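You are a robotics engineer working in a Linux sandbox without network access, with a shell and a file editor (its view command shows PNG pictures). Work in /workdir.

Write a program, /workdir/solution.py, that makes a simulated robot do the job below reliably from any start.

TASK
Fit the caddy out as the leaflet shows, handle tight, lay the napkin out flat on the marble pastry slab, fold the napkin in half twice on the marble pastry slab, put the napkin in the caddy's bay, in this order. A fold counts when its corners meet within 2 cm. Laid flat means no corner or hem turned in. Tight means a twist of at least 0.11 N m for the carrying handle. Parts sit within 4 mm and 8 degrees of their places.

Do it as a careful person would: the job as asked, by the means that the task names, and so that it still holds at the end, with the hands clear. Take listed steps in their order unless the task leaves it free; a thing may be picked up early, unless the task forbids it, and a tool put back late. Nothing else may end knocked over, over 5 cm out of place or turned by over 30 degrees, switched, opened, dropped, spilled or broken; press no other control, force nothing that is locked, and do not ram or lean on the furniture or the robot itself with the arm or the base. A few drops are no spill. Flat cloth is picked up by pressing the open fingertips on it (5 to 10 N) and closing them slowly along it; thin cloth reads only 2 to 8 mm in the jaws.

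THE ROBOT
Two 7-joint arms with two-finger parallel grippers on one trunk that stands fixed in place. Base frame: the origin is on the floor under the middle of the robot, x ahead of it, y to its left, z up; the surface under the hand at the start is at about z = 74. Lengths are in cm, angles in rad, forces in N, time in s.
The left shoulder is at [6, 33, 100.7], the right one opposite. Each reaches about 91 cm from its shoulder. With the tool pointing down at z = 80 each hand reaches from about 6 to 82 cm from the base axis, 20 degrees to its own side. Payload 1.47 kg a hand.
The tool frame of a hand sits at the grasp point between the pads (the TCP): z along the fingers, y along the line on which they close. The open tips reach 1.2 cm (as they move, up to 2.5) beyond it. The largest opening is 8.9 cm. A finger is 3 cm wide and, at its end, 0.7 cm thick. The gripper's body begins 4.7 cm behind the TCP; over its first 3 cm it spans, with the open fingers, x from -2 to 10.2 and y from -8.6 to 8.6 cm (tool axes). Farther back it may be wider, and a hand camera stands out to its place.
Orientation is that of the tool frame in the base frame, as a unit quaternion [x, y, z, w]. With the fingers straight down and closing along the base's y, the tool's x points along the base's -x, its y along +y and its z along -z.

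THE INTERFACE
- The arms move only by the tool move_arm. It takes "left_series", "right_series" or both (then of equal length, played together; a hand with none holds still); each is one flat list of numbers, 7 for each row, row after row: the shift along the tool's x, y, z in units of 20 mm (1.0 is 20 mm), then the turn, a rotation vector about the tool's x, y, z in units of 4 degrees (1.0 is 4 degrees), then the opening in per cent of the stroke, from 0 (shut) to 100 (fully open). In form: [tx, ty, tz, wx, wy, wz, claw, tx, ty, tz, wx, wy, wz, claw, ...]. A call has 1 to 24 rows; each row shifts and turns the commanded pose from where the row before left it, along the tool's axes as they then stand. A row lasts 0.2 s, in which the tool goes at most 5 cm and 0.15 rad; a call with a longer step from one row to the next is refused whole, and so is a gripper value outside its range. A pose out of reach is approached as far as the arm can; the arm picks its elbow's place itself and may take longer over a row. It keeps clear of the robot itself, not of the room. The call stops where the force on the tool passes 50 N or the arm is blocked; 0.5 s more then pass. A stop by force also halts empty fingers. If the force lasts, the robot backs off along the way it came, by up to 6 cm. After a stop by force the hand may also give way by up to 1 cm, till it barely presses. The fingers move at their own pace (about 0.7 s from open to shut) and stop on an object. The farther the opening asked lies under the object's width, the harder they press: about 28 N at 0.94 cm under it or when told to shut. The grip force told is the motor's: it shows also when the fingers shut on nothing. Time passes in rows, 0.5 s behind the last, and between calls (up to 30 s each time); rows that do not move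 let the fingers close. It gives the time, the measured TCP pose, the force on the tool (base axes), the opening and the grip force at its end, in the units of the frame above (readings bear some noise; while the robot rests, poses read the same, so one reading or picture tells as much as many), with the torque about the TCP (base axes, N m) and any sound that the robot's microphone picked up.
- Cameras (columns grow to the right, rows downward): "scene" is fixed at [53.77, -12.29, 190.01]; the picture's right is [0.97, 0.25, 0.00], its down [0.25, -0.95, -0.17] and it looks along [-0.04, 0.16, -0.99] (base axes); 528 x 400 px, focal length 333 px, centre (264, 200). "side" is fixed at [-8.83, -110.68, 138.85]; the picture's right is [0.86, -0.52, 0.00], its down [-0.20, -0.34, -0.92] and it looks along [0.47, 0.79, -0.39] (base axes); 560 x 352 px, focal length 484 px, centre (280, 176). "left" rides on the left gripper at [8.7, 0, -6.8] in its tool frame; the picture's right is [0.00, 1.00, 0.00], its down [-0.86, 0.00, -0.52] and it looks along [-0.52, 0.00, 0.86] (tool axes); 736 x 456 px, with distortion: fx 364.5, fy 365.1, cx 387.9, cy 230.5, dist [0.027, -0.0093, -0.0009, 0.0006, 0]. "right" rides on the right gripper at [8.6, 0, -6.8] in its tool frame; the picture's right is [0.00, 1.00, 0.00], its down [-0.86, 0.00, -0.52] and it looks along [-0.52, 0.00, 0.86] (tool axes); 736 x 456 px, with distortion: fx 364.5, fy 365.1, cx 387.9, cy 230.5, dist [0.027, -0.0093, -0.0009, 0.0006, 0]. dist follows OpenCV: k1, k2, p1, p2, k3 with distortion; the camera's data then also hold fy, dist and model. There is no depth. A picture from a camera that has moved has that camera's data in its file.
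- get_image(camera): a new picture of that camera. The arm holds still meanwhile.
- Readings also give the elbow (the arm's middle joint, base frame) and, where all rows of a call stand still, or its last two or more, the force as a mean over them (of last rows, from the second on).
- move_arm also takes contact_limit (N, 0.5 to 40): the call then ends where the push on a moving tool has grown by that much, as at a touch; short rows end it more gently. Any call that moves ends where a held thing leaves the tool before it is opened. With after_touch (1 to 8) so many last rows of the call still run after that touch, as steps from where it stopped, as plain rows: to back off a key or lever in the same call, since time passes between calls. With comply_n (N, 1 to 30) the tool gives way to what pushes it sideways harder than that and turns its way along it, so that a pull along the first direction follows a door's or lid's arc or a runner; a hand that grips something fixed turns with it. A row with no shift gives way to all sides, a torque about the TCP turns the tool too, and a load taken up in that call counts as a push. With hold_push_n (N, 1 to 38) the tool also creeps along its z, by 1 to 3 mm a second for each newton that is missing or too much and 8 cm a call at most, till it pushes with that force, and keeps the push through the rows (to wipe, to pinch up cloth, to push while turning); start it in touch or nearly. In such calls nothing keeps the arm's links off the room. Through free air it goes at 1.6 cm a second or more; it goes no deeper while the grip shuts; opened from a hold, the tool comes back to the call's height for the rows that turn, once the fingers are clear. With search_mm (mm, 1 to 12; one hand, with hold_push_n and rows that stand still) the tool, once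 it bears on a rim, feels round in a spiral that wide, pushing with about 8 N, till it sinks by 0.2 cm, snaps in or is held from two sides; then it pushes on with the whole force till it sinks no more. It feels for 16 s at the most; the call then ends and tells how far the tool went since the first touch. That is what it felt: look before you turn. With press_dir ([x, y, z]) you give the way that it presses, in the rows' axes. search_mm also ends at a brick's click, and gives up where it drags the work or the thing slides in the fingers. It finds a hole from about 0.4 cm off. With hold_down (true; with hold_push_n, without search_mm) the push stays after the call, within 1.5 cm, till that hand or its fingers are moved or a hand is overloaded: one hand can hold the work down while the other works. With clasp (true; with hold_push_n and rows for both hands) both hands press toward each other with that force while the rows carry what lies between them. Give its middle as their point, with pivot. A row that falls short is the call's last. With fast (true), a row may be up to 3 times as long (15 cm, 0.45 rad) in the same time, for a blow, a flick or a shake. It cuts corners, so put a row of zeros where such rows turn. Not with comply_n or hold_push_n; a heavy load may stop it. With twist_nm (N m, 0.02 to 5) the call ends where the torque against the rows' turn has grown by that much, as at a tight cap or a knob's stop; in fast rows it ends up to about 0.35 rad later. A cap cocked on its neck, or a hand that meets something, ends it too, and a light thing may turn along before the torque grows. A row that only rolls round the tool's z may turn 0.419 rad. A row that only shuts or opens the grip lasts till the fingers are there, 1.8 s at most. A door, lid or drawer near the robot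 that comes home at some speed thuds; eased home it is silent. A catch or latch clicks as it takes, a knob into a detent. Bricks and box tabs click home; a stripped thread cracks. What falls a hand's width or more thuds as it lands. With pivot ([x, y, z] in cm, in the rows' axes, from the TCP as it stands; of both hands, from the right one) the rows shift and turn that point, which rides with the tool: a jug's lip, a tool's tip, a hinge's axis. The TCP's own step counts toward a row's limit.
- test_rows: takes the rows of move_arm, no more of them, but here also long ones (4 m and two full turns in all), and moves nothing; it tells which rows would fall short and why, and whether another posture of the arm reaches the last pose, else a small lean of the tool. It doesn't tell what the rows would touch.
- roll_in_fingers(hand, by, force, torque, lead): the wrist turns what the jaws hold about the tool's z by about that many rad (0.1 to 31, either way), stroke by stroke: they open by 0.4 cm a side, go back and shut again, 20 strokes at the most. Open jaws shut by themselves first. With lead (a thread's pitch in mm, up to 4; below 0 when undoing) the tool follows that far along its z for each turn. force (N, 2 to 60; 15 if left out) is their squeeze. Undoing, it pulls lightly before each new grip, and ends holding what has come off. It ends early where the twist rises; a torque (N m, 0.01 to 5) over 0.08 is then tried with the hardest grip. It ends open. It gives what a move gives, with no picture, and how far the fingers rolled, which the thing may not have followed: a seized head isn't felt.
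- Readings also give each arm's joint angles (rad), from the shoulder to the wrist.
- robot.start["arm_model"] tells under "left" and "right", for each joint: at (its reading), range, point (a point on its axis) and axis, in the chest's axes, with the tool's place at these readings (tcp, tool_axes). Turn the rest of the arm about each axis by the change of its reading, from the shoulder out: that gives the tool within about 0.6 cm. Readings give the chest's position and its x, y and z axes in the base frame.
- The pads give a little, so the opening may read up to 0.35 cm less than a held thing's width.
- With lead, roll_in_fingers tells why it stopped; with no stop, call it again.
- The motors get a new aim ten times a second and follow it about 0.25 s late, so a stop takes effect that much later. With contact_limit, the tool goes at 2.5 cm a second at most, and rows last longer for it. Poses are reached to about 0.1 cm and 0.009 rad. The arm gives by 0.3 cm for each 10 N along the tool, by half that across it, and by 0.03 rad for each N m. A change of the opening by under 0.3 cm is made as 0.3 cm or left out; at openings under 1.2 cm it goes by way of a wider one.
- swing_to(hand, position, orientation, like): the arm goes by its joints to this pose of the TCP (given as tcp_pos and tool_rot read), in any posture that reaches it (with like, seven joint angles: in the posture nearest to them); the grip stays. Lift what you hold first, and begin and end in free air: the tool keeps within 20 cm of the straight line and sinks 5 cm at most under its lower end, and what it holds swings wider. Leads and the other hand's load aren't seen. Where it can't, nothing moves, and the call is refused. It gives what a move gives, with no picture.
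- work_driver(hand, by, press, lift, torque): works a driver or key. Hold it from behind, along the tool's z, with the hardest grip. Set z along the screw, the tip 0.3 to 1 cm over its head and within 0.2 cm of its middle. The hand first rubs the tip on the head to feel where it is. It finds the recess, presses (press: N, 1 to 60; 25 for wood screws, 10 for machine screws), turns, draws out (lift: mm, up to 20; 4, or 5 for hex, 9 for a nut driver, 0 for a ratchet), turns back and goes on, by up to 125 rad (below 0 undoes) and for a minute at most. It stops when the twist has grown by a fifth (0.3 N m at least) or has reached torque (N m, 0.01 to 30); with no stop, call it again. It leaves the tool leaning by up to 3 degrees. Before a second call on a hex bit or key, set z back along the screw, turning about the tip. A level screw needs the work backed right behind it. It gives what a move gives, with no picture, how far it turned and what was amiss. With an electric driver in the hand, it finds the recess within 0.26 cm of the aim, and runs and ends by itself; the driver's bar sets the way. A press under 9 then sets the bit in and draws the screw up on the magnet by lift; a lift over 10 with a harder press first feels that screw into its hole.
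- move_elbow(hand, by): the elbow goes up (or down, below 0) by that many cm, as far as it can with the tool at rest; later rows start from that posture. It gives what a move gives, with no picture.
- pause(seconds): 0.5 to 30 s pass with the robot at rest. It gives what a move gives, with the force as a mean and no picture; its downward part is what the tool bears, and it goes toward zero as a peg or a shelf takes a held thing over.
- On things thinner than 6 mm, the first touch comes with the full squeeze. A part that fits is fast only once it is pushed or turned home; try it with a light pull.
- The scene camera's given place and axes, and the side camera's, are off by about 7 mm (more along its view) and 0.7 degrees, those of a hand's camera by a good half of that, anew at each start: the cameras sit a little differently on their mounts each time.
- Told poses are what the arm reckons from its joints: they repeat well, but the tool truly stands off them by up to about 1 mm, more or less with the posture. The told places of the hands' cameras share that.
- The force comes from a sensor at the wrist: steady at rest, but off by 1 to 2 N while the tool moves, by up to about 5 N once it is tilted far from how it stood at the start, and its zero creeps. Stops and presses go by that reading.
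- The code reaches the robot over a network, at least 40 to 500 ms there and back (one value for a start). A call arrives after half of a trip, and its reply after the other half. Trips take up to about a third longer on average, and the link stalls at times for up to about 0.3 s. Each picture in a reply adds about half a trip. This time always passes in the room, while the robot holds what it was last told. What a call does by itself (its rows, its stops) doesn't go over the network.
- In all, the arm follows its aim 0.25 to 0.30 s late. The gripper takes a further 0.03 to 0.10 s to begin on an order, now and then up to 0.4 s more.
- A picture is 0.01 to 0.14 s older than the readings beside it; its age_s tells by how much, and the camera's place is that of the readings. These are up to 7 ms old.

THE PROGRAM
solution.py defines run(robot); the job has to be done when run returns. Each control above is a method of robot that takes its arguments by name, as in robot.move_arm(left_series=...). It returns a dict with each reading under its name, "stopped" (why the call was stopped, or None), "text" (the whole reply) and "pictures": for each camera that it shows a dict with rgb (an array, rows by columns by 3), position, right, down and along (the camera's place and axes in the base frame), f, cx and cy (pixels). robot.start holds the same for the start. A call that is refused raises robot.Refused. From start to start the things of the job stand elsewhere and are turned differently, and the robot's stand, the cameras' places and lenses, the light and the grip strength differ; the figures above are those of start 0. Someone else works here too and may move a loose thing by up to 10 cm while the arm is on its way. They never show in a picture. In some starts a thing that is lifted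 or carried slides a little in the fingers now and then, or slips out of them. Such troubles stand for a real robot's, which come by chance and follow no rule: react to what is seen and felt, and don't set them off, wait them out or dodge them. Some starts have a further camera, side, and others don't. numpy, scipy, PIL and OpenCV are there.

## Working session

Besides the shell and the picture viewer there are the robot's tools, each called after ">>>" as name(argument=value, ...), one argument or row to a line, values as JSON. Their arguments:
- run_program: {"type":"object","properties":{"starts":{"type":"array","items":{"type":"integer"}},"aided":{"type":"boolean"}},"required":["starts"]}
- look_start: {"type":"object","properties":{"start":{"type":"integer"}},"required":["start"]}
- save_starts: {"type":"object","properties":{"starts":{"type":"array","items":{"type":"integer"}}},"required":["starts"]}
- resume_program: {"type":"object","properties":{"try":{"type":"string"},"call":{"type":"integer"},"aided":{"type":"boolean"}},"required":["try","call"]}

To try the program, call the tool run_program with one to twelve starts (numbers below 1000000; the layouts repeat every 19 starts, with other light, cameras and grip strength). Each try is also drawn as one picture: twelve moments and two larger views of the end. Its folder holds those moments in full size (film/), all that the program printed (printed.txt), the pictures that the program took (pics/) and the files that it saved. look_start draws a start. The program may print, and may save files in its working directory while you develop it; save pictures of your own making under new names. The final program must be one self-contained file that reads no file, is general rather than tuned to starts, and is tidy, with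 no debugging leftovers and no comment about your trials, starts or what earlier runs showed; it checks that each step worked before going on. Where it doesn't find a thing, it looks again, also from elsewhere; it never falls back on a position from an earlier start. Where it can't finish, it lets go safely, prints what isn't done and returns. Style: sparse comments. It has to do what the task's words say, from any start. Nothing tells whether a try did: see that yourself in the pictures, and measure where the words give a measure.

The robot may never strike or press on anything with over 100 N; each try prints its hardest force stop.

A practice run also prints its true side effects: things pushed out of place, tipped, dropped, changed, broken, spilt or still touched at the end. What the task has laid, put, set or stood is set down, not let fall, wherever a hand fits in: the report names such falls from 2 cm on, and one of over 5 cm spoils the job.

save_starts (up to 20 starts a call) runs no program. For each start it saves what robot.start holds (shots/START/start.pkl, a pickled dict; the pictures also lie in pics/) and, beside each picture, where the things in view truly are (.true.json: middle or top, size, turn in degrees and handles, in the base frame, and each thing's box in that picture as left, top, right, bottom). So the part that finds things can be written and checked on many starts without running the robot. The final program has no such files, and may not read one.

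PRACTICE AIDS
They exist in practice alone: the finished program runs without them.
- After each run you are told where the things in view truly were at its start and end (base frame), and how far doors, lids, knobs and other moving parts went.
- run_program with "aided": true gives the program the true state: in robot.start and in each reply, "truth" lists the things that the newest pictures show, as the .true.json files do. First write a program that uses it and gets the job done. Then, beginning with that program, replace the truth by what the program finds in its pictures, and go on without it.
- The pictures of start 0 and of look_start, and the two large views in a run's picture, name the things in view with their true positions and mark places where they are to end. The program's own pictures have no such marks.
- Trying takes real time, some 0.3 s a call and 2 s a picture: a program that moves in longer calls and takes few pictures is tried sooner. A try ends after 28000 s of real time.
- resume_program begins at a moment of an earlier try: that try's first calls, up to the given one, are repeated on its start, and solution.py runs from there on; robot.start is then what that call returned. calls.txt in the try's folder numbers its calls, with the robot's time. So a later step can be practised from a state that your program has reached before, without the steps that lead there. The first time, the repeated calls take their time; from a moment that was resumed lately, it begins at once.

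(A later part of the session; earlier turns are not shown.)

```bash
cd /workdir && cat src/survey.py src/room.py
```

```text
# ---------------------------------------------------------------- the table

SLAB, RIM = (47.0, 45.0), 1.95
LEAFLET, LEAFLET_HEIGHT = (19.3, 42.0), 26.5


def greenness(rgb):
    logs = np.log(cv2.GaussianBlur(rgb.astype(np.float32), (0, 0), 0.8) + 6)
    return logs[..., 1] - np.maximum(logs[..., 0], logs[..., 2])


def fit_rectangle(grid, inside, size, rim):
    """The rectangle of a given size that best holds the positive cells and is rimmed by negative ones."""
    window = Grid((0, 0), np.ceil(norm(size) / 2 + rim), grid.step, 0)

    def best_at(angle):
        depth = Rect((0, 0), angle, size).margin(window.xy)
        inner, outer = depth > 0, (depth <= 0) & (depth > -rim)
        edge = inner & (depth < rim)
        kernel = inner / inner.sum() / 2 + edge / edge.sum() / 4 - outer / outer.sum() / 4
        score = cv2.filter2D(inside, -1, kernel.astype(np.float32), borderType=cv2.BORDER_CONSTANT)
        cell = np.unravel_index(np.argmax(score), score.shape)
        return float(score[cell]), angle, cell

    rough = max(best_at(angle) for angle in np.radians(np.arange(-90, 90, 4)))[1]
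    score, angle, cell = max(best_at(rough + change) for change in np.radians(np.arange(-3, 4)))
    return Rect(grid.place(cell), angle, size), score


def fit_outline(views, rect, z, edges, spread, reaches=(6, 3.5, 2.5)):
    """A level thing's place and height, fitted to edges(eye): points and directions in its own frame."""
    def moved(shift):
        return Rect(rect.centre + shift[:2], rect.angle + shift[2], rect.size)

    def curves(view, shift):
        points, ways = edges(at(moved(shift).local(view.origin), view.origin[2] - z))
        return (lambda shift: at(moved(shift).world(points), z + shift[3] + points[:, 2]),
                at(ways[:, :2] @ moved(shift).axes, ways[:, 2]))

    shift, share = fit_edges(views, curves, (spread[0], *spread), reaches)
    return moved(shift), z + shift[3], share


def lines(*ends, pitch=1.0):
    """Points along straight lines, and their directions."""
    parts = [np.linspace(a, b, int(norm(np.subtract(b, a)) / pitch) + 3)[1:-1] for a, b in ends]
    return np.concatenate(parts), np.concatenate([np.gradient(part, axis=0) / pitch for part in parts])


def find_slab(views, z):
    """The slab, and the place on it that is farthest from anything else."""
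    grid = Grid((55, 0), (50, 80), 0.5, z)
    votes, weight = np.zeros(grid.shape, np.float32), np.zeros(grid.shape, np.float32)
    cloth = np.zeros(grid.shape, bool)
    for view in views:
        rgb = view.sample(cv2.GaussianBlur(view.rgb, (0, 0), 0.4 + 0.8 * bool(view.hand)), grid.points) + 4.0
        seen, warmth = view.sees(grid.points), np.log(rgb[..., 0] / rgb[..., 2])
        bright = seen & (rgb[..., 1] > 0.55 * np.percentile(rgb[..., 1][seen], 90))
        pale = warmth < np.percentile(warmth[bright], 10) + 0.3
        known = seen & (greenness(rgb) < 0.1)
        votes += known * np.where(pale & bright, 1, np.where(pale, -0.2, -1))
        weight += known
        cloth |= seen & ~known
    slab, score = fit_rectangle(grid, votes / np.maximum(weight, 1), SLAB, 1.5)
    bare = np.minimum(ndimage.distance_transform_edt(~ndimage.binary_opening(cloth)) * grid.step,
                      slab.margin(grid.xy)) - 0.1 * (grid.xy[..., 0] - slab.centre[0])
    return slab if score > 0.5 else None, grid.place(np.unravel_index(np.argmax(bare), grid.shape))


def refine_slab(views, slab, z):
    corners = at(Rect((0, 0), 0, SLAB).corners(), 0)
    edges = lines(*zip(corners, np.roll(corners, 1, 0)))
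    return fit_outline(views, slab, z, lambda eye: edges, (1.5, 0.03, 0.05), (14, 7, 3.5))[0]


def marble_white(view, slab, z):
    points = at(slab.world(lattice(*[np.arange(-20, 21)] * 2)), z)
    rgb = view.sample(view.soft, points)[view.sees(points)]
    rgb = rgb[rgb[:, 1] < 1.05 * rgb[:, 0]]
    return np.median(rgb[rgb[:, 1] >= np.percentile(rgb[:, 1], 60)], 0) if len(rgb) > 50 else None


def find_leaflet(views, slab, z):
    """The tent card: a white face that leans away from the robot."""
    depth, half = LEAFLET[0] / 2, LEAFLET[1] / 2

    def on_face(spots):
        return np.array([(depth * (up - 1), side, LEAFLET_HEIGHT * up) for side, up in spots])

    inside = on_face(lattice(np.linspace(1 - half, half - 1, 7), (0.04, 0.25, 0.5, 0.75, 0.96)))
    outside = np.concatenate([on_face(lattice((-half - 1.5, half + 1.5), np.linspace(0.04, 0.9, 6))),
                              lattice([-depth - 1.5], np.linspace(1 - half, half - 1, 10), [0])])
    pictures = []
    for view in views:
        known = view.clear.copy()
        cv2.fillConvexPoly(known, view.project(at(Rect(slab.centre, slab.angle, slab.size + 2).corners(), z))
                           .round().astype(np.int32), 0)
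        pictures.append(np.dstack([view.paints["silver"] * known, known]))

    def best_of(angles, centres):
        found = []
        for angle in angles:
            marks = 0
            for sign, spots in ((1, inside), (-1, outside)):
                points = at(centres[:, None] + Rect((0, 0), angle).world(spots), z + spots[:, 2])
                white, known = sum(view.sample(picture, points).sum(1) for view, picture in zip(views, pictures)).T
                marks = marks + sign * (white + 5 * (sign < 0)) / (known + 8)
            found.append((marks.max(), angle, *centres[marks.argmax()]))
        return max(found)

    _, angle, *centre = best_of(np.arange(-0.6, 0.61, 0.15), lattice(np.arange(50, 105, 2), np.arange(-60, 70, 2)))
    score, angle, *centre = best_of(angle + np.arange(-0.12, 0.13, 0.03), centre + lattice(*[np.arange(-3, 3.1, 0.5)] * 2))
    a, b, c, d = on_face([(-half, 1), (-half, 0), (half, 0), (half, 1)])
    edges = lines((a, b), (b, c), (c, d))
    leaflet = fit_outline(views, Rect(centre, angle, LEAFLET), z, lambda eye: edges, (1.0, 0.03, 0.05), (8, 5, 3))[0]
    find_leaflet.info = score
    return leaflet if score > 0.25 else None


# Edges of an open finger's outline in the tool's axes: start, end and number of probes.
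FINGER_EDGES = [((0.9, 4.471, 1.191), (-1.0, 4.471, 1.185), 24), ((-1.543, 4.471, 0.6), (-1.559, 4.471, -1.8), 24),
                ((1.503, 5.02, 1.091), (1.503, 4.72, 1.091), 8), ((1.503, 5.184, -0.1), (1.503, 5.184, 0.9), 16)]
MOUNT_SPREAD = np.array([0.25, 0.25, 0.7, 0.0045, 0.0045, 0.0045])


def fit_mount(views):
    """A hand camera's offset on its mount, from where its pictures show the open fingers."""
    view, grey = views[-1], np.mean([view.rgb for view in views], (0, 3)).astype(np.float32)
    points = np.concatenate([np.linspace(a, b, count) for a, b, count in FINGER_EDGES])
    ways = np.concatenate([[np.subtract(b, a)] * count for a, b, count in FINGER_EDGES])
    points, ways = np.concatenate([points, points * (1, -1, 1)]), np.concatenate([ways, ways * (-1, 1, -1)])

    def outline(mount):
        view.correct(mount)
        first, second = (view.project(view.pose[0] + p @ view.pose[1].T) for p in (points, points + 0.01 * ways))
        return first, unit(second - first)[:, ::-1] * (-1, 1)

    soft = cv2.GaussianBlur(np.log(grey + 8), (0, 0), 2.5)
    shifts = lattice(*[np.arange(-60, 61, 3)] * 2)[:, None]
    found = []
    for depth in np.arange(-1.9, 2.0, 0.2):
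        pixels, out = outline(np.array([0, 0, depth, 0, 0, 0]))
        step = pixel_values(soft, pixels + shifts + 4 * out) - pixel_values(soft, pixels + shifts - 4 * out)
        score = np.tanh(step).mean(1)
        found.append((score.max(), depth, pixels + shifts[score.argmax()], out))
    _, depth, pixels, out = max(found, key=lambda item: item[0])
    x = np.array([0.1, 0.1, depth / MOUNT_SPREAD[2], 0, 0, 0, 0])
    for reach in (8, 4, 3):
        steps = np.arange(-reach, reach + 0.1, 0.25)
        profile = pixel_values(grey, pixels[:, None] + steps[:, None] * out[:, None])
        slope = ndimage.gaussian_filter1d(profile, 3, axis=1, order=1, mode="nearest")
        weight = np.maximum(slope - 0.5 * slope.max(1, keepdims=True), 0) + 1e-9
        edges = pixels + (weight @ steps / weight.sum(1))[:, None] * out
        usable = (pixels[:, 1] < grey.shape[0] - reach - 3) & (slope.max(1) > 0.7)

        def misfit(x):
            gaps = ((outline(x[:6] * MOUNT_SPREAD)[0] - edges) * out).sum(1) + 0.2 * x[6]
            return np.concatenate([gaps[usable], 0.3 * x])

        fit = least_squares(misfit, x, loss="soft_l1", f_scale=0.3)
        x = fit.x
        pixels, out = outline(x[:6] * MOUNT_SPREAD)
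    return x[:6] * MOUNT_SPREAD if usable.mean() > 0.7 and np.median(abs(fit.fun)) < 0.4 else None


# ---------------------------------------------------------------- room for the hands

# The hand behind its fingers as spheres (x, y, z, radius) in the tool's axes.
BODY = np.array([(0, 0, -6.7, 2.0), (0, 3.3, -6.7, 2.0), (0, -3.3, -6.7, 2.0), (0, 6.5, -6.8, 2.2),
                 (0, -6.5, -6.8, 2.2), (4.2, 0, -7.0, 2.3), (8.0, 1.6, -7.1, 2.5), (8.0, -1.6, -7.1, 2.5),
                 (6, 0, -12, 3.0), (0, 0, -12, 4.4), (0, 0, -18, 5.2), (0, 0, -25, 5.5)])
FOREARM, UPPER_ARM, LINKS = 35.1, 29.8, np.linspace(0, 1, 5)
ARM_RADII = np.concatenate([BODY[:, 3], np.full(len(LINKS), 6.0)])
WRIST_RANGE = 2.85
AMPLE = 3.0


def finger_shape(width):
    y, tip = width / 2, tip_length(width)
    one = np.array([(x, y + 0.38, tip - 0.4, 0.42) for x in (-1.1, 0, 1.1)]
                   + [(x, y + 0.6, tip - 1.7, 0.62) for x in (-0.9, 0.9)]
                   + [(x, y + 1.1, tip - 3.4, 1.1) for x in (-0.5, 0.5)] + [(0, y + 2.0, -3.4, 1.9)])
    return np.concatenate([one, one * (1, -1, 1, 1)])


SOLID_HAND = np.concatenate([finger_shape(width) for width in (STROKE, 6, 3, 0)])


class Room:
    """Boxes with rounded sides that the hands keep clear of, and ways between them."""

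    def __init__(self, rig):
        self.rig, self.boxes = rig, {}
        self.brink = Rect((0, -999), -np.pi / 2)

    def add(self, name, rect, top, radius=0.0):
        self.boxes[name] = rect, top, radius

    def distance(self, points, skip=()):
        nearest = np.full(points.shape[:-1], 99.0)
        for name, (rect, top, radius) in self.boxes.items():
            if name not in skip:
                beside = np.linalg.norm(np.maximum(abs(rect.local(points)) - rect.size / 2, 0), axis=-1)
                nearest = np.minimum(nearest, np.hypot(np.maximum(beside - radius, 0), np.maximum(points[..., 2] - top, 0)))
        return nearest

    def arm(self, hand, positions, axes):
        body = positions[:, None] + BODY[:, :3] @ axes.transpose(0, 2, 1)
        back = self.rig.shoulder[hand] - body[:, -1]
        wrist = body[:, -1] + 7.6 * unit(back - axes[..., 2] * (back * axes[..., 2]).sum(1, keepdims=True))
        span = np.linalg.norm(self.rig.shoulder[hand] - wrist, axis=1, keepdims=True)
        way, along = (self.rig.shoulder[hand] - wrist) / span, (span ** 2 + FOREARM ** 2 - UPPER_ARM ** 2) / (2 * span)
        forearm = along * way + np.sqrt(np.maximum(FOREARM ** 2 - along ** 2, 0)) * unit(UP - way * way[:, 2:])
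        return np.concatenate([body, wrist[:, None] + LINKS[:, None] * forearm[:, None]], 1)

    def margins(self, hand, positions, axes, front, skip=(), floor=None):
        """The least room left in each pose by the arm and by the spheres at its front."""
        arm, ahead = self.arm(hand, positions, axes), positions[:, None] + front[:, :3] @ axes.transpose(0, 2, 1)
        beside, above = self.brink.local(arm)[..., 0], arm[..., 2] - max(self.rig.table, floor or 0)
        room = [4 * self.rig.slack(hand, positions, axes),
                (self.distance(np.concatenate([arm, ahead], 1), skip) - np.append(ARM_RADII, front[:, 3])).min(1),
                (np.hypot(np.maximum(beside, 0), np.maximum(above, 0)) - ARM_RADII).min(1)]
        if floor:
            room.append((ahead[..., 2] - front[:, 3]).min(1) - floor + 0.4)
        return np.min(room, axis=0)

    def travel(self, hand, goal, front, floor, skip=(), grip=None, wanted=2.0):
        """Takes a hand to a pose by the lowest way that leaves the wanted room."""
        rig = self.rig
        start, ways = rig.pose(hand), []
        other = self.arm(OTHER[hand], *(part[None] for part in rig.pose(OTHER[hand])))[0]
        lowest = min((p + front[:, :3] @ axes.T)[:, 2].min() - p[2] for p, axes in (start, goal)) - front[:, 3].min()
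        pose_at = rig.leg(hand, start, goal, rig.wrist(hand), 1)[1]
        aside = at(across(unit((goal[0] - start[0])[:2])), 0)
        options = lattice((0, 1.5, 3, 5, 8, 12, 17, 26), (0, -6, 6, -12, 12), (0.5, 1, 0))
        for lift, detour, turned in sorted(options, key=lambda option: abs(option) @ (1, 0.15, 0)):
            first, last = (rig.in_reach(hand, at(p, max(p[2], floor + 0.7 - lowest + lift)), axes) for p, axes in (start, goal))
            middle = rig.in_reach(hand, (first[0] + last[0]) / 2 + detour * aside, pose_at(turned)[1])
            way = [first, (*middle, grip), last, goal]
            trace = rig.trace([{hand: stop} for stop in way], 1.5)[hand]
            positions, axes = (np.array(column) for column in list(zip(*trace))[:2])
            level = np.linalg.norm(positions[:, None, :2] - [start[0][:2], goal[0][:2]], axis=-1).min(1) > 1.0
            level |= np.array([min(norm(r - start[1]), norm(r - goal[1])) > 0.2 for r in axes])
            apart = np.linalg.norm(self.arm(hand, positions, axes)[:, :, None] - other, axis=-1) - ARM_RADII[:, None] - ARM_RADII
            margin = np.minimum(self.margins(hand, positions, axes, front, skip), apart.min((1, 2)))[level].min(initial=AMPLE)
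            ways.append((margin - 0.002 * len(ways), way))
            if margin > wanted:
                break
        rig.go(hand, *max(ways, key=lambda way: way[0])[1])

    def reach(self, hand, goal, grip=None):
        self.travel(hand, goal, SOLID_HAND, self.rig.table + 9, grip=grip)

    def park(self, hand):
        """Takes a hand out of the way, after the other one if that blocks it."""
        rig, other = self.rig, OTHER[hand]
        if norm(rig.pose(hand)[0] - rig.parked(hand)[0]) < 1:
            return
        for mover in (hand, other, hand):
            with suppress(Halted):
                self.reach(mover, rig.parked(mover), 100)
                if mover == hand:
                    return
        self.unwind(hand)

    def unwind(self, hand):
        """Parks a hand by the arm's joints, in the posture that the arm began with."""
        rig, (position, axes) = self.rig, self.rig.parked(hand)
        with suppress(Halted):
            rig.go(hand, rig.above(hand, 34))
        rig.call("swing_to", hand=hand, position=position.tolist(), like=rig.home[hand],
                 orientation=Rotation.from_matrix(axes).as_quat().tolist())

    def view(self, hand, spot, height, offset):
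        try:
            self.reach(hand, self.rig.over(hand, spot, height, offset), 100)
        except Halted:
            self.park(hand)
            self.reach(hand, self.rig.over(hand, spot, height, offset), 100)
        return self.rig.look(hand)

    def postures(self, grips, leans, front, stiffness):
        """For hands given as (fingertips, heading, wrist) the best of their (lean, toward): score and axes."""
        options = []
        for hand, (tips, heading, wrist) in grips.items():
            choices = np.array(leans(hand, tips, heading))
            axes = tool(heading, choices[:, 0], choices[:, 1])
            positions = tips - TIP * axes[..., 2]
            margin = np.minimum(self.margins(hand, positions, axes, front), min(AMPLE, 10 * (WRIST_RANGE - abs(wrist))))
            options.append((margin, choices[:, 0] ** 2 - choices[:, 0].min() ** 2, axes, self.arm(hand, positions, axes)))
        score, cost = options[0][:2]
        if len(options) == 2:
            (margin0, cost0, _, arm0), (margin1, cost1, _, arm1) = options
            apart = np.linalg.norm(arm0[:, None, :, None] - arm1[None, :, None], axis=-1)
            apart = (apart - ARM_RADII[:, None] - ARM_RADII).min((2, 3))
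            score, cost = np.minimum(np.minimum.outer(margin0, margin1), apart - 1.0), np.add.outer(cost0, cost1)
        score = np.minimum(score, score / (1 + stiffness * cost))
        best = np.unravel_index(np.argmax(score - 2 * cost), score.shape)
        return float(score[best]), {hand: option[2][i] for hand, option, i in zip(grips, options, best)}


def calibrate(rig, hand, spot):
    """Finds how a camera sits on its mount, with bare marble behind the fingers."""
    for heading in rig.outward(hand, spot) + np.array([0.0, 0.5]):
        views = []
        for height in (21, 14):
            position = at(spot + 0.25 * height * ray(heading), rig.table + height)
            rig.go(hand, (*rig.in_reach(hand, position, tool(heading, 0.4)), 100))
            views.append(rig.look(hand))
        rig.mount[hand] = fit_mount(views)
        if rig.mount[hand] is not None:
            return


def survey(rig, room):
    """Finds the slab, the leaflet and the table's height, and calibrates the cameras on the way."""
    for shift in ((0, 0), (10, 0), (0, 12), (0, -12)):
        spots = {hand: rig.shoulder[hand][:2] * (1, 0.75) + (43, 0) + shift for hand in HANDS}
        rig.move([{hand: rig.above(hand, 34, 100) for hand in HANDS},
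                  {hand: rig.over(hand, spots[hand], 52, (-10, 0)) for hand in HANDS}])
        views = [rig.look(camera) for camera in ("left", "right", "scene")]
        slab, bare = find_slab(views, rig.table)
        if slab:
            break
    else:
        raise Failed("the marble slab was not found")
    rig.move([{hand: rig.over(hand, spots[hand] * (1, 0.6) + (27, 10), 44, (-36, spots[hand][1] / 2)) for hand in HANDS}])
    views += [rig.look(hand) for hand in HANDS]
    rig.move([{hand: rig.parked(hand) for hand in HANDS}])
    for hand in HANDS:
        calibrate(rig, hand, bare)
        if hand == "right":
            rig.go(hand, (at(bare, rig.table + 5), tool(rig.outward(hand, bare))))
            if rig.go(hand, (at(bare, rig.table - 1), None), step=0.4, contact_limit=2):
                rig.call("pause", seconds=0.5)
                rig.table = rig.pose(hand)[0][2] - tip_length(rig.width(hand)) + 0.03 * rig.force(hand)[2]
        rig.go(hand, rig.above(hand, 16), rig.parked(hand))
    for view in views:
        view.correct(np.zeros(6) if rig.mount.get(view.hand) is None else rig.mount[view.hand])
    slab = refine_slab([view for view in views if view.hand], slab, rig.table)
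    for view in views:
        white = marble_white(view, slab, rig.table)
        view.white = rig.white.setdefault(view.hand or "scene", np.array([215.0, 205, 190]) if white is None else white)
    room.brink = Rect(slab.world((0, -SLAB[1] / 2 - RIM)), slab.angle - np.pi / 2)
    leaflet = find_leaflet(views, slab, rig.table)
    log(rig, 'survey', slab.centre, slab.angle, rig.table, 'leaf', leaflet and (leaflet.centre, np.degrees(leaflet.angle)), find_leaflet.info, rig.mount, rig.white)
    if leaflet is None:
        raise Failed("the leaflet was not found")
    for level in range(1, 5):
        room.add(f"leaflet {level}", Rect(leaflet.centre, leaflet.angle, (LEAFLET[0] * (1.25 - level / 4), LEAFLET[1])),
                 rig.table + LEAFLET_HEIGHT * level / 4, 0.3)
    return slab, views
```

```bash
cd /workdir && cat src/parts_see.py
```

```text
# ---------------------------------------------------------------- seeing the caddy and its parts

CADDY, CADDY_TOP = (26.0, 28.4), 2.8
BAY, BAY_CENTRE, BAY_DEPTH = (24.4, 21.0), (0, -2.85), 1.2
HOLE_ROW = 11.3
HOLES = {"handle": (-0.56, 0.38), "salt shaker": (-10.08, 1.76), "pepper shaker": (-5.32, 1.76),
         "toothpick holder": (3.85, 1.48), "mustard pot": (9.35, 2.29)}


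def caddy_edges(eye, holes):
    """The rims of these holes and the caddy's outline, as seen from a place in its own frame."""
    corners = at(Rect((0, 0), 0, CADDY).corners(), 0)
    sides = [(a, b) for a, b in zip(corners, np.roll(corners, -1, 0))]
    points, ways = lines(*[(a - drop, b - drop) for a, b in sides
                           for drop in [1.8 * UP * (across(b - a) @ (eye - a)[:2] < 0)]], pitch=1.5)
    for x, radius in (HOLES[name] for name in holes):
        angles = np.linspace(0, 2 * np.pi, int(12 + 12 * radius), False)
        out = at(np.stack([np.cos(angles), np.sin(angles)], 1), 0)
        points, ways = np.concatenate([points, (x, HOLE_ROW, 0) + radius * out]), np.concatenate([ways, np.cross(UP, out)])
    return points, ways


def fit_caddy(views, guesses, table, holes, leeway=1.0):
    fits = [fit_outline(views, guess, table + CADDY_TOP, lambda eye: caddy_edges(eye, holes),
                        (leeway, 0.04 * leeway, 0.04), (12, 7, 4, 2.5)) for guess in guesses]
    return max(fits, key=lambda fit: fit[2])[::2]


def find_caddy(views, table, holes, known=None):
    """The caddy's outline; its holes tell which way round it stands."""
    grid = Grid((52, 10), (42, 62), 0.5, table + CADDY_TOP - 0.4)
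    votes = sum(view.sample((2 * view.paints["walnut"] - 1) * view.clear, grid.points) for view in views)
    rect, score = fit_rectangle(grid, votes / np.maximum(sum(view.sample(view.clear, grid.points) for view in views), 1),
                                CADDY, 1.5)
    angles = rect.angle + np.pi / 2 * np.arange(4)
    if known:
        angles = angles[abs(wrap(angles - known.angle)) < 0.9]
    caddy, share = fit_caddy(views, [Rect(rect.centre, angle, CADDY) for angle in angles], table, holes)
    find_caddy.info = score, share
    return caddy if score > 0.4 and share > 0.5 else None


def paint_map(views, paint, points, blur):
    """How much these points show a paint, and whether two pictures have them in sight."""
    seen = sum(view.sample(view.clear, points) for view in views)
    marks = sum(view.sample(cv2.blur(view.paints[paint] * view.clear, (blur, blur)), points) for view in views)
    return marks / np.maximum(seen, 2), seen > 1.5


def peaks(marks, apart, count):
    tops = np.where(marks == ndimage.maximum_filter(marks, int(apart)), marks, -1)
    return np.unravel_index(np.argsort(-tops.ravel())[:count], marks.shape)


def sideways(axis, toward):
    """Two directions square to an axis, the first as near to `toward` as can be."""
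    second = unit(np.cross(axis, toward + (1e-4, 2e-4, 0)))
    return np.cross(second, axis), second


class Place:
    """Where a part is: the middle of its foot and the direction of its axis."""

    def __init__(self, foot, axis=UP, edges=0.0, colours=0.0):
        self.foot, self.axis = np.array(foot, float), unit(axis)
        self.edges, self.score = edges, 0.75 * edges + 0.25 * colours - max(0.25 - colours, 0)
        self.shown = edges > 0.4 and edges + colours / 2 > 0.55
        self.tilt = math.acos(min(self.axis[2], 1.0))

    def along(self, height):
        return self.foot + height * self.axis


class Shape:
    """A turned part: its profile as (height, radius, paint up to the next point), and the rims that show.

    key is the (height, paint) that marks it standing, bar the (from, to, paint) that marks it lying.
    """

    def __init__(self, profile, rims, key, bar, crisp=99.0):
        self.profile = np.array([point[:2] for point in profile], float)
        self.height, self.radius = self.profile.max(0)
        self.rims, self.key, self.bar, self.crisp = rims, key, bar, crisp
        self.spots = {}
        for (z0, r0, paint), (z1, r1, _) in zip(profile, profile[1:]):
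            if paint:
                inner, outer = self.spots.setdefault(paint, ([], []))
                length, upright = math.hypot(z1 - z0, r1 - r0), z1 - z0 > abs(r1 - r0)
                angles = np.linspace(-1.2, 1.2, 5) if upright else np.linspace(-np.pi, np.pi, 8, endpoint=False)
                for t in (0.15, 0.5, 0.85) if length > 1 else (0.5,):
                    z, r = z0 + t * (z1 - z0), r0 + t * (r1 - r0)
                    inner += [(z, r, a, (r0 - r1) * r, (z1 - z0) * r) for a in angles]
                    rim = max(r0, r1) if upright else self.radius_at(z0 - 0.05)
                    outer += [(z, rim + 0.5, a) for a in ((-1.57, 1.57) if upright else (-1.57, -2.4, 3.14, 2.4, 1.57))]

    def radius_at(self, z):
        return np.interp(z, *self.profile.T, left=0, right=0)

    def hulls(self, place, grow=0.15):
        ring = np.array([ray(angle) for angle in np.arange(0, 6.3, 0.4)]) @ np.array(sideways(place.axis, UP))
        return [np.concatenate([place.along(z) + (r + grow) * ring for z, r in pair])
                for pair in zip(self.profile, self.profile[1:])]

    def likeness(self, views, feet, axes):
        """How well the pictures' colours fit the part in each of these places, up to 1."""
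        sums = {paint: np.zeros((4, len(feet))) for paint in self.spots}
        for view in views:
            sight = unit(view.origin - feet - axes * self.height / 2)
            frame = np.stack([axes, *sideways(axes, sight)], 1)
            facing = (frame[:, :2] * sight[:, None]).sum(-1)
            for paint, groups in self.spots.items():
                for row, spots in zip((0, 2), groups):
                    z, r, angle, *normal = np.array(spots).T
                    pixels = view.project(feet[:, None] + np.stack([z, r * np.cos(angle), r * np.sin(angle)], 1) @ frame)
                    weight = pixel_values(view.clear, pixels)
                    if normal:
                        weight = weight * np.maximum(facing @ [normal[0], normal[1] * np.cos(angle)], 0) ** 2
                    sums[paint][row] += (weight * pixel_values(view.paints[paint], pixels)).sum(1)
                    sums[paint][row + 1] += weight.sum(1)
        marks = [(inside + 0.1) / (seen + 0.4) - 0.7 * (paint != "cream") * (outside + 1.5) / (around + 2)
                 for paint, (inside, seen, outside, around) in sums.items()]
        return (np.mean(marks, 0) + np.min(marks, 0)) / 2

    def refine(self, views, place, spread, reaches=(12, 8, 5, 3), sunk=-1.0):
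        """The place fitted to the part's edges; spread is the leeway (level, upward, tilt), sunk the hidden length."""
        middle, tilts = place.along(self.height / 2), np.array(sideways(place.axis, UP))

        def moved(shift):
            axis = unit(place.axis + shift[3:] @ tilts)
            return middle + shift[:3] - axis * self.height / 2, axis

        def curves(view, shift):
            foot, axis = moved(shift)
            frame = np.array([axis, *sideways(axis, view.origin - foot)])
            eye = frame @ (view.origin - foot)
            rings = {(z, r) for z, r in self.profile if z <= self.crisp} | set(self.rims)
            spots = [(z, r, a, 0, (z, r) in self.rims) for z, r in sorted(rings)
                     for a in np.linspace(-np.pi, np.pi, int(16 * r), False)]
            for (z0, r0), (z1, r1) in zip(self.profile, self.profile[1:]):
                if r0 == r1 and eye[1] > 0.3 * abs(eye[0]):
                    spots += [(z, r0, side * math.acos(min(r0 / eye[1], 1)), 1, 0)
                              for z in np.arange(z0 + 0.25, z1 - 0.2, 0.5) for side in (-1, 1)]
            z, r, angle, straight, inner = np.array(spots).T
            local = np.stack([z, r * np.cos(angle), r * np.sin(angle)], 1)
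            rays = local[:, None] + unit(eye - local)[:, None] * np.outer((1, -1), np.geomspace(0.1, 11, 30)).reshape(-1, 1)
            free = np.hypot(rays[..., 1], rays[..., 2]) > self.radius_at(rays[..., 0]) - 0.015
            shown = free[:, :30].all(1) & (free[:, 30:].all(1) | (inner > 0)) & (z > sunk)
            ways = np.stack([straight, (straight - 1) * np.sin(angle), (1 - straight) * np.cos(angle)], 1)

            def points(shift):
                foot, axis = moved(shift)
                return foot + local[shown] @ np.array([axis, *sideways(axis, frame[1])])

            return points, ways[shown] @ frame

        level, upward, tilt = spread
        shift, share = fit_edges(views, curves, (level, level, upward, tilt * max(place.axis[2], 0.4), tilt), reaches)
        foot, axis = moved(shift)
        return Place(foot, axis, share, self.likeness(views, foot[None], axis[None])[0])

    def settle(self, views, place, spread, ways, sunk=-1.0):
        """The best of the fits that begin at a place and a step to each side of it."""
        steps = lattice(*[(0, -1, 1)] * len(ways))
        fits = [self.refine(views, Place(place.foot + step @ ways, place.axis), spread, (8, 5, 3), sunk) for step in steps]
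        return max(fits, key=lambda fit: fit.edges - 0.05 * norm(fit.foot - place.foot))

    def nearby(self, views, place):
        for span in (0.6, 0.1):
            steps = at(lattice(*[np.linspace(-span, span, 13)] * 2), 0)
            feet = place.foot + steps
            marks = self.likeness(views, feet, np.tile(place.axis, (len(feet), 1)))
            place = Place(feet[np.argmax(marks - 0.01 * np.linalg.norm(steps, axis=1))], place.axis)
        return place

    def standing(self, views, grid, allowed, floor, tilt):
        """Likely places of the part on a floor, upright or at a tilt."""
        height, paint = self.key
        z = floor + height * math.cos(tilt) + 0.3 * self.radius * math.sin(tilt)
        mark, seen = paint_map(views, paint, at(grid.xy, z), 9)
        mark = (mark - 0.8 * cv2.blur(mark, (int(7 / grid.step),) * 2)) * allowed * seen
        cells = peaks(mark, 2.5 / grid.step, 12 if tilt else 40)
        points = at(grid.xy[cells][:, None] + lattice(*[(-0.5, 0, 0.5)] * 2), z).reshape(-1, 3)
        angles = np.linspace(0, 2 * np.pi, 1 + int(20 * math.sin(tilt)), False)
        axes = np.tile([at(math.sin(tilt) * ray(angle), math.cos(tilt)) for angle in angles], (len(points), 1))
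        feet = np.repeat(points, len(angles), 0) - height * axes
        marks = self.likeness(views, feet, axes) + 0.4 * np.repeat(mark[cells], 9 * len(angles))
        for _ in range(2 if tilt else 3):
            best = np.argmax(marks)
            marks[np.linalg.norm(feet - feet[best], axis=1) < 2.5] = -1
            yield self.refine(views, self.nearby(views, Place(feet[best], axes[best])),
                              (1.0, 0.5, 0.2 if tilt else 0.002), (7, 5, 3.5, 2.5))

    def lying(self, views, grid, allowed, floor):
        """Likely places of the part on its side."""
        start, end, paint = self.bar
        middle, z = (start + end) / 2, floor + self.radius
        mark, seen = paint_map(views, paint, at(grid.xy, z), 1)
        window, angles, marks = Grid((0, 0), 5, grid.step, 0), np.arange(0, np.pi, 0.1), []
        for angle in angles:
            depth = Rect((0, 0), angle, (end - start, 2 * self.radius_at(middle))).margin(window.xy)
            inner, outer = depth > 0, abs(depth + 0.6) < 0.45
            marks.append(cv2.filter2D(mark, -1, inner / inner.sum() - outer / outer.sum()) * allowed * seen)
        cells = peaks(np.max(marks, 0), 3 / grid.step, 2)
        for xy, angle in zip(grid.xy[cells], angles[np.argmax(marks, 0)[cells]]):
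            for axis, shift in itertools.product((at(ray(angle), 0), at(-ray(angle), 0)), (-0.5, 0, 0.5)):
                yield self.refine(views, Place(at(xy, z) + (shift - middle) * axis, axis), (1.0, 0.5, 0.2), (10, 7, 5, 3.5, 2.5))

    def search(self, views, grid, allowed, floors, upright):
        """The part's likeliest place within a map."""
        found = []
        for floor in floors:
            found += self.standing(views, grid, allowed, floor, 0)
            if not upright:
                found += self.lying(views, grid, allowed, floor)
            if not upright and self.height < 2.5 * self.radius:
                found += self.standing(views, grid, allowed, floor, 0.5)
        return max(found, key=lambda place: place.score - 0.04 * (place.tilt > 0.02))


def shaker(paint, bar):
    return Shape([(0.06, 1.685, paint), (5.2, 1.685, None), (5.33, 1.49, "silver"), (6.24, 1.49, "silver"), (6.6, 0, None)],
                 [(5.33, 1.49), (6.24, 1.49)], (6.2, "silver"), bar)


SHAPES = {
    "handle": Shape([(0, 0.3, None), (0.8, 0.3, None), (0.801, 0.78, None), (1.08, 0.78, None), (1.3, 0.5, None),
                     (7.7, 0.5, None), (7.701, 0.9, None), (8.15, 1.285, "walnut"), (10.13, 1.285, "walnut"), (10.6, 0.9, "walnut"),
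                     (10.601, 0, None)], [], (9.4, "walnut"), (0.2, 7.7, "silver")),
    "salt shaker": shaker("cream", (0, 6.2, "silver")),
    "pepper shaker": shaker("black", (0, 5.2, "black")),
    "toothpick holder": Shape([(0.05, 1.37, "green"), (4.53, 1.37, None), (4.531, 1.0, None), (6.0, 0.95, "dark"),
                               (6.2, 0, None)], [(4.53, 1.14)], (5.2, "dark"), (0, 4.5, "green"), 4.53),
    "mustard pot": Shape([(0.03, 2.19, "yellow"), (4.18, 2.19, "yellow"), (4.19, 1.87, "dark"), (4.2, 0, None)],
                         [(4.19, 1.87)], (3.8, "dark"), (0, 4.2, "yellow"), 4.18),
    "lid": Shape([(0, 1.8, None), (0.62, 1.8, None), (0.621, 2.2, None), (0.8, 2.2, "yellow"), (1.15, 0.7, None),
                  (2.45, 0.7, None), (2.69, 0.52, None), (2.7, 0, None)], [(2.45, 0.7)], (1.0, "yellow"), (0, 1.2, "yellow"))}
```

```bash
cd /workdir && cat src/parts_do.py
```

```text
# ---------------------------------------------------------------- fitting the caddy out

# For each part: how far above its foot the fingertips end, and its width there.
GRASPS = {"handle": (6.8, 2.6), "salt shaker": (2.1, 3.4), "pepper shaker": (2.1, 3.4),
          "toothpick holder": (2.0, 2.8), "mustard pot": (1.8, 4.4), "lid": (1.25, 1.4)}
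DEPTHS = dict.fromkeys(HOLES, 1.2) | {"handle": 0.8, "lid": 0.63}
# How far a part has to sink to be in its hole, and where to try for the hole.
SUNK = dict.fromkeys(HOLES, 0.6) | {"handle": 0.35, "lid": 0.3}
PECKS = [at(radius * ray(2 * np.pi * i / count), 0) for radius, count in ((0, 1), (0.2, 6), (0, 1), (0.4, 9)) for i in range(count)]
# Heights over the table of the table, the board, the bay's floor, the caddy's top, and of the handle in its block.
LEVELS, BLOCK = np.array([0.0, 1.0, CADDY_TOP - BAY_DEPTH, CADDY_TOP]), 1.8
LEVEL = np.eye(3)[:2]
HOVER = 3.2
TWIST, PITCH_MM = 0.16, 1.0


def percent(width):
    return min(100 * width / STROKE, 100)


class Fitter:
    """Puts the parts into the caddy with one hand, in the leaflet's order."""

    def __init__(self, rig, room, slab, views):
        self.rig, self.room, self.slab, self.hand = rig, room, slab, "left"
        self.top, self.caddy = rig.table + CADDY_TOP, None
        self.places, self.hints, self.seated = {}, {}, set()
        self.load, self.tight = None, False
        self.find_caddy([view for view in views if view.hand])

    def free_holes(self):
        return [name for name in HOLES if name not in self.seated]

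    def seat(self, name):
        if name == "lid":
            return Place(self.seat("mustard pot").along(SHAPES["mustard pot"].height - DEPTHS[name]))
        return Place(at(self.caddy.world((HOLES[name][0], HOLE_ROW)), self.top - DEPTHS[name]))

    def in_seat(self, name, place):
        offset = place.foot - self.seat(name).foot
        return norm(offset[:2]) < 0.4 and abs(offset[2]) < (0.7 if name == "handle" else 0.3) and place.tilt < 0.1

    def note_caddy(self, caddy):
        self.caddy = caddy
        width, length = CADDY
        for name, centre, size in (("row", (0, HOLE_ROW), (width, 5.8)), ("end", (0, 0.4 - length / 2), (width, 0.8)),
                                   ("side", (width / 2 - 0.4, 0), (0.8, length)),
                                   ("other side", (0.4 - width / 2, 0), (0.8, length))):
            self.room.add("caddy " + name, Rect(caddy.world(centre), caddy.angle, size), self.top)
        for name in self.seated:
            self.note(name, self.seat(name))

    def shift_caddy(self, shift):
        self.note_caddy(Rect(self.caddy.centre + shift[:2], self.caddy.angle, CADDY))

    def note(self, name, place):
        shape, self.places[name] = SHAPES[name], place
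        middle, lean = place.along(shape.height / 2), math.sin(place.tilt)
        self.room.add(name, Rect(middle, bearing(place.axis), (shape.height * lean, 0)),
                      max(place.along(shape.height)[2], place.foot[2]) + shape.radius * lean, shape.radius)

    def note_found(self, name, place):
        """Notes a loose part; an upright one stands on a surface of known height."""
        levels = self.rig.table + (np.array([BLOCK]) if name == "handle" else LEVELS)
        level = levels[np.argmin(abs(levels - place.foot[2]))]
        if place.tilt < 0.1 and abs(level - place.foot[2]) < 0.4 and not self.in_seat(name, place):
            place = Place(at(place.along(SHAPES[name].height / 2), level))
            if name == "handle":
                self.room.add("block", Rect(place.foot, 0), level + 0.8, 3.2)
        self.note(name, place)

    def forget(self, name):
        if name in self.places:
            self.hints[name] = self.places.pop(name).along(SHAPES[name].height / 2)
        self.room.boxes.pop(name, None)
        self.seated.discard(name)

    def masked(self, view, before=None, but=()):
        """A picture without the known parts, or without those that stand before a place."""
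        far = np.inf if before is None else norm(before - view.origin)
        return view.without([hull for name, place in self.places.items() for hull in SHAPES[name].hulls(place)
                             if name not in but and norm(place.along(SHAPES[name].height) - view.origin) < far])

    def find_caddy(self, views=()):
        first = self.caddy.centre if self.caddy else self.slab.centre + (0, 40)
        for spot in [None] * bool(views) + [first + shift for shift in ((0, 0), (10, -12), (-5, 15))]:
            if spot is not None:
                views = [self.room.view(self.hand, spot, 46, offset) for offset in ((-6, 0), (6, -12))]
            caddy = find_caddy(views, self.rig.table, self.free_holes(), self.caddy)
            log(self.rig, 'caddy', find_caddy.info, caddy and (caddy.centre, np.degrees(caddy.angle)), TRUTH.get('table caddy'))
            if caddy:
                return self.note_caddy(caddy)
        raise Failed("the caddy was not found")

    def follow_caddy(self, view, holes):
        """Fits the caddy anew to a close picture; tells whether it is there."""
        views, old = [self.masked(view)], self.caddy
        for steps, least in (((0,), 0.62), ((0, -0.7, 0.7, -1.4, 1.4), 0.5)):
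            guesses = [Rect(old.centre + shift, old.angle, CADDY) for shift in lattice(steps, steps)]
            caddy, share = fit_caddy(views, guesses, self.rig.table, holes, 0.35)
            log(self.rig, ' caddy', caddy.centre - old.centre, np.degrees(caddy.angle - old.angle), share)
            if share > least + 0.15 * (norm(caddy.centre - old.centre) > 0.5):
                self.note_caddy(caddy)
                return True
        return False

    def search(self, name, views, spot, half, floors, upright=False):
        grid = Grid(spot, half, 0.25 if half < 20 else 0.5, self.rig.table)
        free = self.room.distance(grid.points, [box for box in self.room.boxes if "leaflet" not in box]) > 0.5
        return SHAPES[name].search([self.masked(view) for view in views], grid, free & (grid.xy[..., 0] > 18),
                                   self.rig.table + np.array(floors), upright)

    def sweep(self, spot):
        """Looks at a wide area from three sides; notes the parts that clearly stand there, and hints of the others."""
        views = [self.room.view(self.hand, spot + (ahead, 0), 46, offset)
                 for ahead, offset in ((4, (-8, -22)), (7, (5, 0)), (0, (-2, 20)))]
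        for upright in (True, False):
            for name in [name for name in SHAPES if name not in self.places]:
                place = self.search(name, views, spot, 36, (0, 1, 1.7), upright)
                log(self.rig, 'found', NPIC[0], name, place.foot, place.axis, place.edges, place.score, 'ERR', err(name, place))
                if upright and place.edges > 0.6 and place.score > 0.61:
                    self.note_found(name, place)
                elif not upright and place.score > 0.4:
                    self.hints[name] = place.along(SHAPES[name].height / 2)

    def study(self, name):
        """Looks closely at where a part was last seen, for the part in any position."""
        spot, seat = self.hints.pop(name), self.seat(name)
        out = self.rig.outward(self.hand, spot)
        views = [self.room.view(self.hand, spot, 30, 12 * ray(out + side)) for side in (-1.9, 0, 1.9)]
        place = SHAPES[name].settle([self.masked(view, seat.along(SHAPES[name].height / 2)) for view in views], seat,
                                    (0.25, 0.25, 0.02), 0.25 * LEVEL, DEPTHS[name] + 0.02)
        if not (place.edges > 0.55 and place.score > 0.5 and self.in_seat(name, place)):
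            place = self.search(name, views, spot, 14, [*LEVELS, seat.foot[2] - self.rig.table])
        log(self.rig, 'studied', NPIC[0], name, place.foot, place.axis, place.edges, place.score, 'ERR', err(name, place))
        if place.edges > 0.5 and place.score > 0.45:
            self.note_found(name, place)

    def locate(self, name):
        away = unit(self.caddy.centre - self.slab.centre)
        for shift in (None, 20 * away, (0, 0), 38 * away, 20 * away + (16, 0), 20 * away - (16, 0), -30 * away):
            if name not in self.places and shift is not None:
                self.hints.clear()
                self.sweep(self.caddy.centre + shift)
            for other in [other for other in SHAPES if other in self.hints]:
                self.study(other)
            if name in self.places:
                return self.places[name]
        raise Failed(f"the {name} was not found")

    def best_pose(self, name, feet, turns, held, front, floor, cost=0.0):
        """Of the poses that put a held part's foot at these places, turned so, the one with most room."""
        rig, hand = self.rig, self.hand
        axes = turns @ held[1].T
        positions = feet - axes @ held[0]
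        margin = np.minimum(self.room.margins(hand, positions, axes, front, [name], floor),
                            self.room.margins(hand, positions + 6 * UP, axes, front, [name]))
        wrist = np.array([wrap(split(r)[1] - rig.outward(hand, p)) for p, r in zip(positions, axes)])
        margin = np.minimum(margin, 10 * (WRIST_RANGE - abs(wrist)))
        merit = np.minimum(margin, 0.3) * 8 + np.minimum(margin, 1.5) - cost - 0.03 * abs(wrist - rig.wrist(hand))
        best = np.argmax(merit)
        return merit[best], margin[best], (positions[best], axes[best])

    def setting(self, name, held, foot, floor):
        """The best pose to set a held part upright at a place, if possible with that place in sight."""
        turns = turn(np.outer(np.radians(np.arange(0, 360, 7.5)), UP))
        eyes = turns @ held[1].T @ (CAMERA - held[0]) + (HOVER + 1) * UP
        sight = self.room.distance(foot + np.linspace(0.3, 0.7, 8)[:, None] * eyes[:, None], [name]).min(1)
        return self.best_pose(name, foot, turns, held, finger_shape(GRASPS[name][1] + 0.9), floor, 0.6 * ramp(sight, 1, 0))

    def grasp(self, name, place):
        """The best pose to take a part at, and how wide to open for it."""
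        height, width = GRASPS[name]
        lowest = min(place.foot[2], place.along(SHAPES[name].height)[2]) - SHAPES[name].radius * math.sin(place.tilt)
        spins = bearing(place.axis) + np.radians(np.arange(0, 360, 10))
        turns, options = turn(swing(UP, place.axis)) @ turn(np.outer(spins, UP)), []
        for cock in (0, 0.2, -0.2, 0.35, -0.35, 0.55, 0.7, -0.55, -0.7):
            frame = tool(0, cock).T
            held = tip_length(width) * UP - frame @ UP * (height + FINGER * abs(math.sin(cock))), frame
            fits = self.setting(name, held, self.seat(name).foot, self.top)[1] > 0.3
            cost = abs(cock) * (2 + 6 * (name == "handle")) + 0.8 * (not fits)
            for gap in (1.8, 1.0):
                options.append((*self.best_pose(name, place.foot, turns, held, finger_shape(width + gap), lowest,
                                                cost + 0.5 * (gap < 1.5)), width + gap))
        _, margin, pose, opening = max(options, key=lambda option: option[0])
        log(self.rig, ' grasp', margin, pose[0], split(pose[1]), opening)
        if margin < -0.3:
            raise Failed(f"there is no room to take the {name}")
        return pose, opening

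    def take(self, name):
        """Grips a part where a last look shows it; gives its place."""
        rig, hand, shape = self.rig, self.hand, SHAPES[name]
        before = self.places[name]
        (position, axes), opening = self.grasp(name, before)
        back = UP * (shape.height - GRASPS[name][0] + 3.0 if before.tilt < 1 else 6.0)
        self.room.reach(hand, (position + back, axes), percent(opening))
        view = self.masked(rig.look(hand), before.along(shape.height / 2), [name])
        place = shape.settle([view], before, (0.3, 0.15, 0.03) if before.tilt > 1e-4 else (0.3, 0.04, 0.002),
                             0.35 * LEVEL, 0.75 if name == "handle" else -1.0)
        log(rig, 'close', NPIC[0], name, place.foot - before.foot, place.axis, place.edges, place.score, 'ERR', err(name, place))
        if not place.shown or norm(place.foot - before.foot) > 0.9:
            raise Halted(f"the {name} is not where it was")
        self.note(name, place)
        change = turn(swing(before.axis, place.axis))
        position, axes = place.foot + change @ (position - before.foot), change @ axes
        rig.go(hand, (position + back - 1.5 * UP, axes))
        if rig.go(hand, (position, axes), step=0.6, contact_limit=4) and rig.pose(hand)[0][2] > position[2] + 0.6:
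            raise Halted("the fingers met something")
        rig.go(hand, (None, None, 0))
        log(rig, ' shut', rig.width(hand), rig.force(hand), rig.pose(hand)[0] - position)
        self.check_hold(name)
        return place

    def holds(self, name):
        return abs(self.rig.width(self.hand) - GRASPS[name][1] + 0.05) < 0.4

    def check_hold(self, name):
        if not self.holds(name):
            raise Halted(f"the {name} is not in the fingers")

    def held(self, place):
        """A part's foot and axes as seen from the tool."""
        position, axes = self.rig.pose(self.hand)
        return axes.T @ (place.foot - position), axes.T @ turn(swing(UP, place.axis))

    def placed(self, held):
        position, axes = self.rig.pose(self.hand)
        return Place(position + axes @ held[0], axes @ held[1][:, 2])

    def carry(self, name, held, pose):
        shape = SHAPES[name]
        load = [(*(held[0] + z * held[1][:, 2]), shape.radius) for z in np.arange(0, shape.height, 1.5)]
        front = np.concatenate([finger_shape(GRASPS[name][1]), load])
        self.room.travel(self.hand, pose, front, self.top + 1.0, [name], wanted=1.2)
        self.check_hold(name)

    def inspect(self, name, held):
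        """Looks at the held part and at where it goes; gives how it is held."""
        rig, shape = self.rig, SHAPES[name]
        view, expected = rig.look(self.hand), self.placed(held)
        clear = self.masked(view, expected.along(shape.height / 2), [name])
        place = shape.settle([clear], expected, (0.25, 0.03, 0.02 if name == "handle" else 0.004), 0.25 * view.pose[1].T[:1])
        log(rig, 'held', NPIC[0], name, view.pose[1].T @ (place.foot - expected.foot), place.axis - expected.axis, place.edges, place.score, 'ERR', err(name, place), rig.width(self.hand))
        if not place.shown or norm(place.foot - expected.foot) > 0.35:
            slid = [shape.refine([clear], Place(expected.along(-drop), expected.axis), (0.08, 0.3, 0.004), (8, 5, 3))
                    for drop in np.arange(0, 3.0, 0.3)]
            place = max([place, *slid], key=lambda fit: fit.edges)
            log(rig, ' SLID', view.pose[1].T @ (place.foot - expected.foot), place.edges, place.score, 'ERR', err(name, place))
        if place.edges < 0.3:
            raise Halted(f"the {name} lies askew in the fingers")
        self.note(name, place)
        if name == "lid":
            seat = self.seat("mustard pot")
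            pot = SHAPES["mustard pot"].settle([self.masked(view, but=["mustard pot"])], seat, (0.3, 0.04, 0.002),
                                               0.3 * LEVEL, DEPTHS["mustard pot"])
            log(rig, ' pot', pot.foot - seat.foot, pot.edges, 'ERR', err('mustard pot', pot))
            if pot.edges > 0.5:
                self.shift_caddy(pot.foot - seat.foot)
                return self.held(place)
        elif self.follow_caddy(view, self.free_holes()):
            return self.held(place)
        raise Halted("the caddy is not where it was")

    def lower(self, name, held, foot, pecks):
        """Lowers the held part upright until it bears, at one place after another; tells whether it sank in."""
        rig, hand, heights = self.rig, self.hand, []
        axes = turn(swing(self.placed(held).axis, UP)) @ rig.pose(hand)[1]
        for shift in pecks:
            position = foot + shift - axes @ held[0]
            hover = position + (DEPTHS[name] + 0.6) * UP
            rig.go(hand, rig.above(hand, hover[2] - rig.table), (hover, axes), (), step=1.5)
            rig.go(hand, (position - 0.8 * UP, axes), step=0.2, contact_limit=3)
            log(rig, ' lowered', self.placed(held).foot - foot, rig.force(hand))
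            if self.placed(held).foot[2] - foot[2] > 0.3:
                rig.play({hand: [[0] * 7] * 7}, hold_push_n=6, press_dir=list(axes.T @ -UP))
                log(rig, ' pressed', self.placed(held).foot - foot, rig.force(hand))
            self.check_hold(name)
            heights.append(self.placed(held).foot[2] - foot[2])
            if heights[-1] < max(np.median(heights), DEPTHS[name]) - SUNK[name]:
                return True
        return False

    def release(self, name):
        rig, hand = self.rig, self.hand
        self.load = None
        rig.move([{hand: (None, None, percent(max(rig.width(hand), GRASPS[name][1]) + 0.9)), "rows": 3}])
        height = rig.pose(hand)[0][2] - rig.table + SHAPES[name].height - GRASPS[name][0] + 3.0
        rig.go(hand, rig.above(hand, min(height, 20)), step=2.5)

    def tighten(self):
        """Screws the handle in, if the fingers are in line with it."""
        rig, rolled, self.load = self.rig, 0.0, None
        for _ in range(3 * (norm(split(rig.pose(self.hand)[1])[0]) < 0.08)):
            stopped = rig.call("roll_in_fingers", hand=self.hand, by=25, force=20, torque=TWIST, lead=PITCH_MM)
            log(rig, 'roll', rig.pose(self.hand)[0], rig.width(self.hand), stopped, rig.state.get("fingers rolled"))
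            rolled += abs(float(rig.state["fingers rolled"]))
            again, self.tight = self.tight, "torque asked for" in (stopped or "")
            if self.tight and (again or rolled > 12) or "nothing" in (stopped or ""):
                return

    def put(self, name, held):
        """Takes the held part to its seat and lets go of it."""
        rig, hand = self.rig, self.hand
        _, margin, pose = self.setting(name, held, self.seat(name).foot, self.top)
        log(rig, ' setting', margin, pose[0], split(pose[1]))
        if margin < 0.1:
            foot = at(self.caddy.world(BAY_CENTRE), self.top - BAY_DEPTH)
            pose = self.setting(name, held, foot, foot[2])[2]
            self.carry(name, held, (pose[0] + HOVER * UP, pose[1]))
            self.lower(name, held, foot, PECKS[:1])
            self.note(name, self.placed(held))
            self.load = None
            raise Halted(f"the {name} needs another grip")
        for pecks in (PECKS[:8], PECKS):
            self.carry(name, held, (pose[0] + (DEPTHS[name] + HOVER) * UP, pose[1]))
            held = self.inspect(name, held)
            if self.lower(name, held, self.seat(name).foot, pecks):
                self.note(name, self.placed(held))
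                return self.shift_caddy(self.placed(held).foot - self.seat(name).foot)
            rig.go(hand, (rig.pose(hand)[0] + HOVER * UP,), step=1.5)
        raise Halted(f"the {name} does not go in")

    def sits(self, name, view):
        seat = self.seat(name)
        place = SHAPES[name].settle([self.masked(view, seat.along(SHAPES[name].height / 2), [name, "mustard pot"])],
                                    seat, (0.25, 0.25, 0.02), 0.25 * LEVEL, DEPTHS[name] + 0.02)
        log(self.rig, 'seated', NPIC[0], name, place.foot - seat.foot, place.tilt, place.edges, place.score, 'ERR', err(name, place), 'GOAL', err(name, seat))
        return place.shown and self.in_seat(name, place)

    def confirm(self, name):
        """Checks with the hand just above it that a part sits in its place."""
        view = self.rig.look(self.hand)
        self.note(name, self.seat(name))
        there = name == "lid" or self.follow_caddy(view, [hole for hole in self.free_holes() if hole != name])
        if not (there and self.sits(name, view)):
            raise Halted(f"the {name} does not sit in its place")

    def misplaced(self):
        """Looks the fitted caddy over; gives the parts that show in their places from no side."""
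        names = list(SHAPES)
        for offset in ((0, -16), (0, 14), (-12, -8), (12, 8)):
            view = self.room.view(self.hand, self.caddy.world((0, HOLE_ROW - 3)), 36, offset @ self.caddy.axes)
            if not self.follow_caddy(view, []):
                self.find_caddy()
            if not (names := [name for name in names if not self.sits(name, view)]):
                break
        return names

    def recover(self, name):
        """Sets a part that is still held back where it came from, and gets the hand clear."""
        rig, hand = self.rig, self.hand
        if self.load and self.holds(name):
            held, (position, axes), place = self.load
            self.carry(name, held, (position + 2.0 * UP, axes))
            rig.go(hand, (position - 0.5 * UP,), step=0.2, contact_limit=3)
            self.note(name, place)
        elif self.load:
            self.note(name, self.placed(self.load[0]))
        self.release(name)
        self.forget(name)
        self.find_caddy()

    def fit(self, name):
        rig, hand = self.rig, self.hand
        entered = self.in_seat(name, self.locate(name))
        if entered and (self.tight or name != "handle"):
            return
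        place = self.take(name)
        if not entered:
            self.load = self.held(place), rig.pose(hand), place
            self.put(name, self.load[0])
        if name == "handle":
            self.tighten()
        self.release(name)
        self.confirm(name)
        if name == "handle" and not self.tight:
            raise Halted("the handle is not tight")

    def fit_firmly(self, name):
        for again in range(7):
            with suppress(Halted):
                if again:
                    self.recover(name)
                self.fit(name)
                self.seated.add(name)
                return self.note(name, self.seat(name))
        raise Failed(f"the {name} could not be put in its place")

    def fit_out(self):
        """Fits the parts that are missing, until a look shows them all in their places."""
        for _ in range(3):
            for name in SHAPES:
                if name not in self.seated:
                    self.fit_firmly(name)
            if not (names := self.misplaced()):
                return
            for name in names:
                self.forget(name)
        raise Failed("not shown in place: " + ", ".join(names))
```

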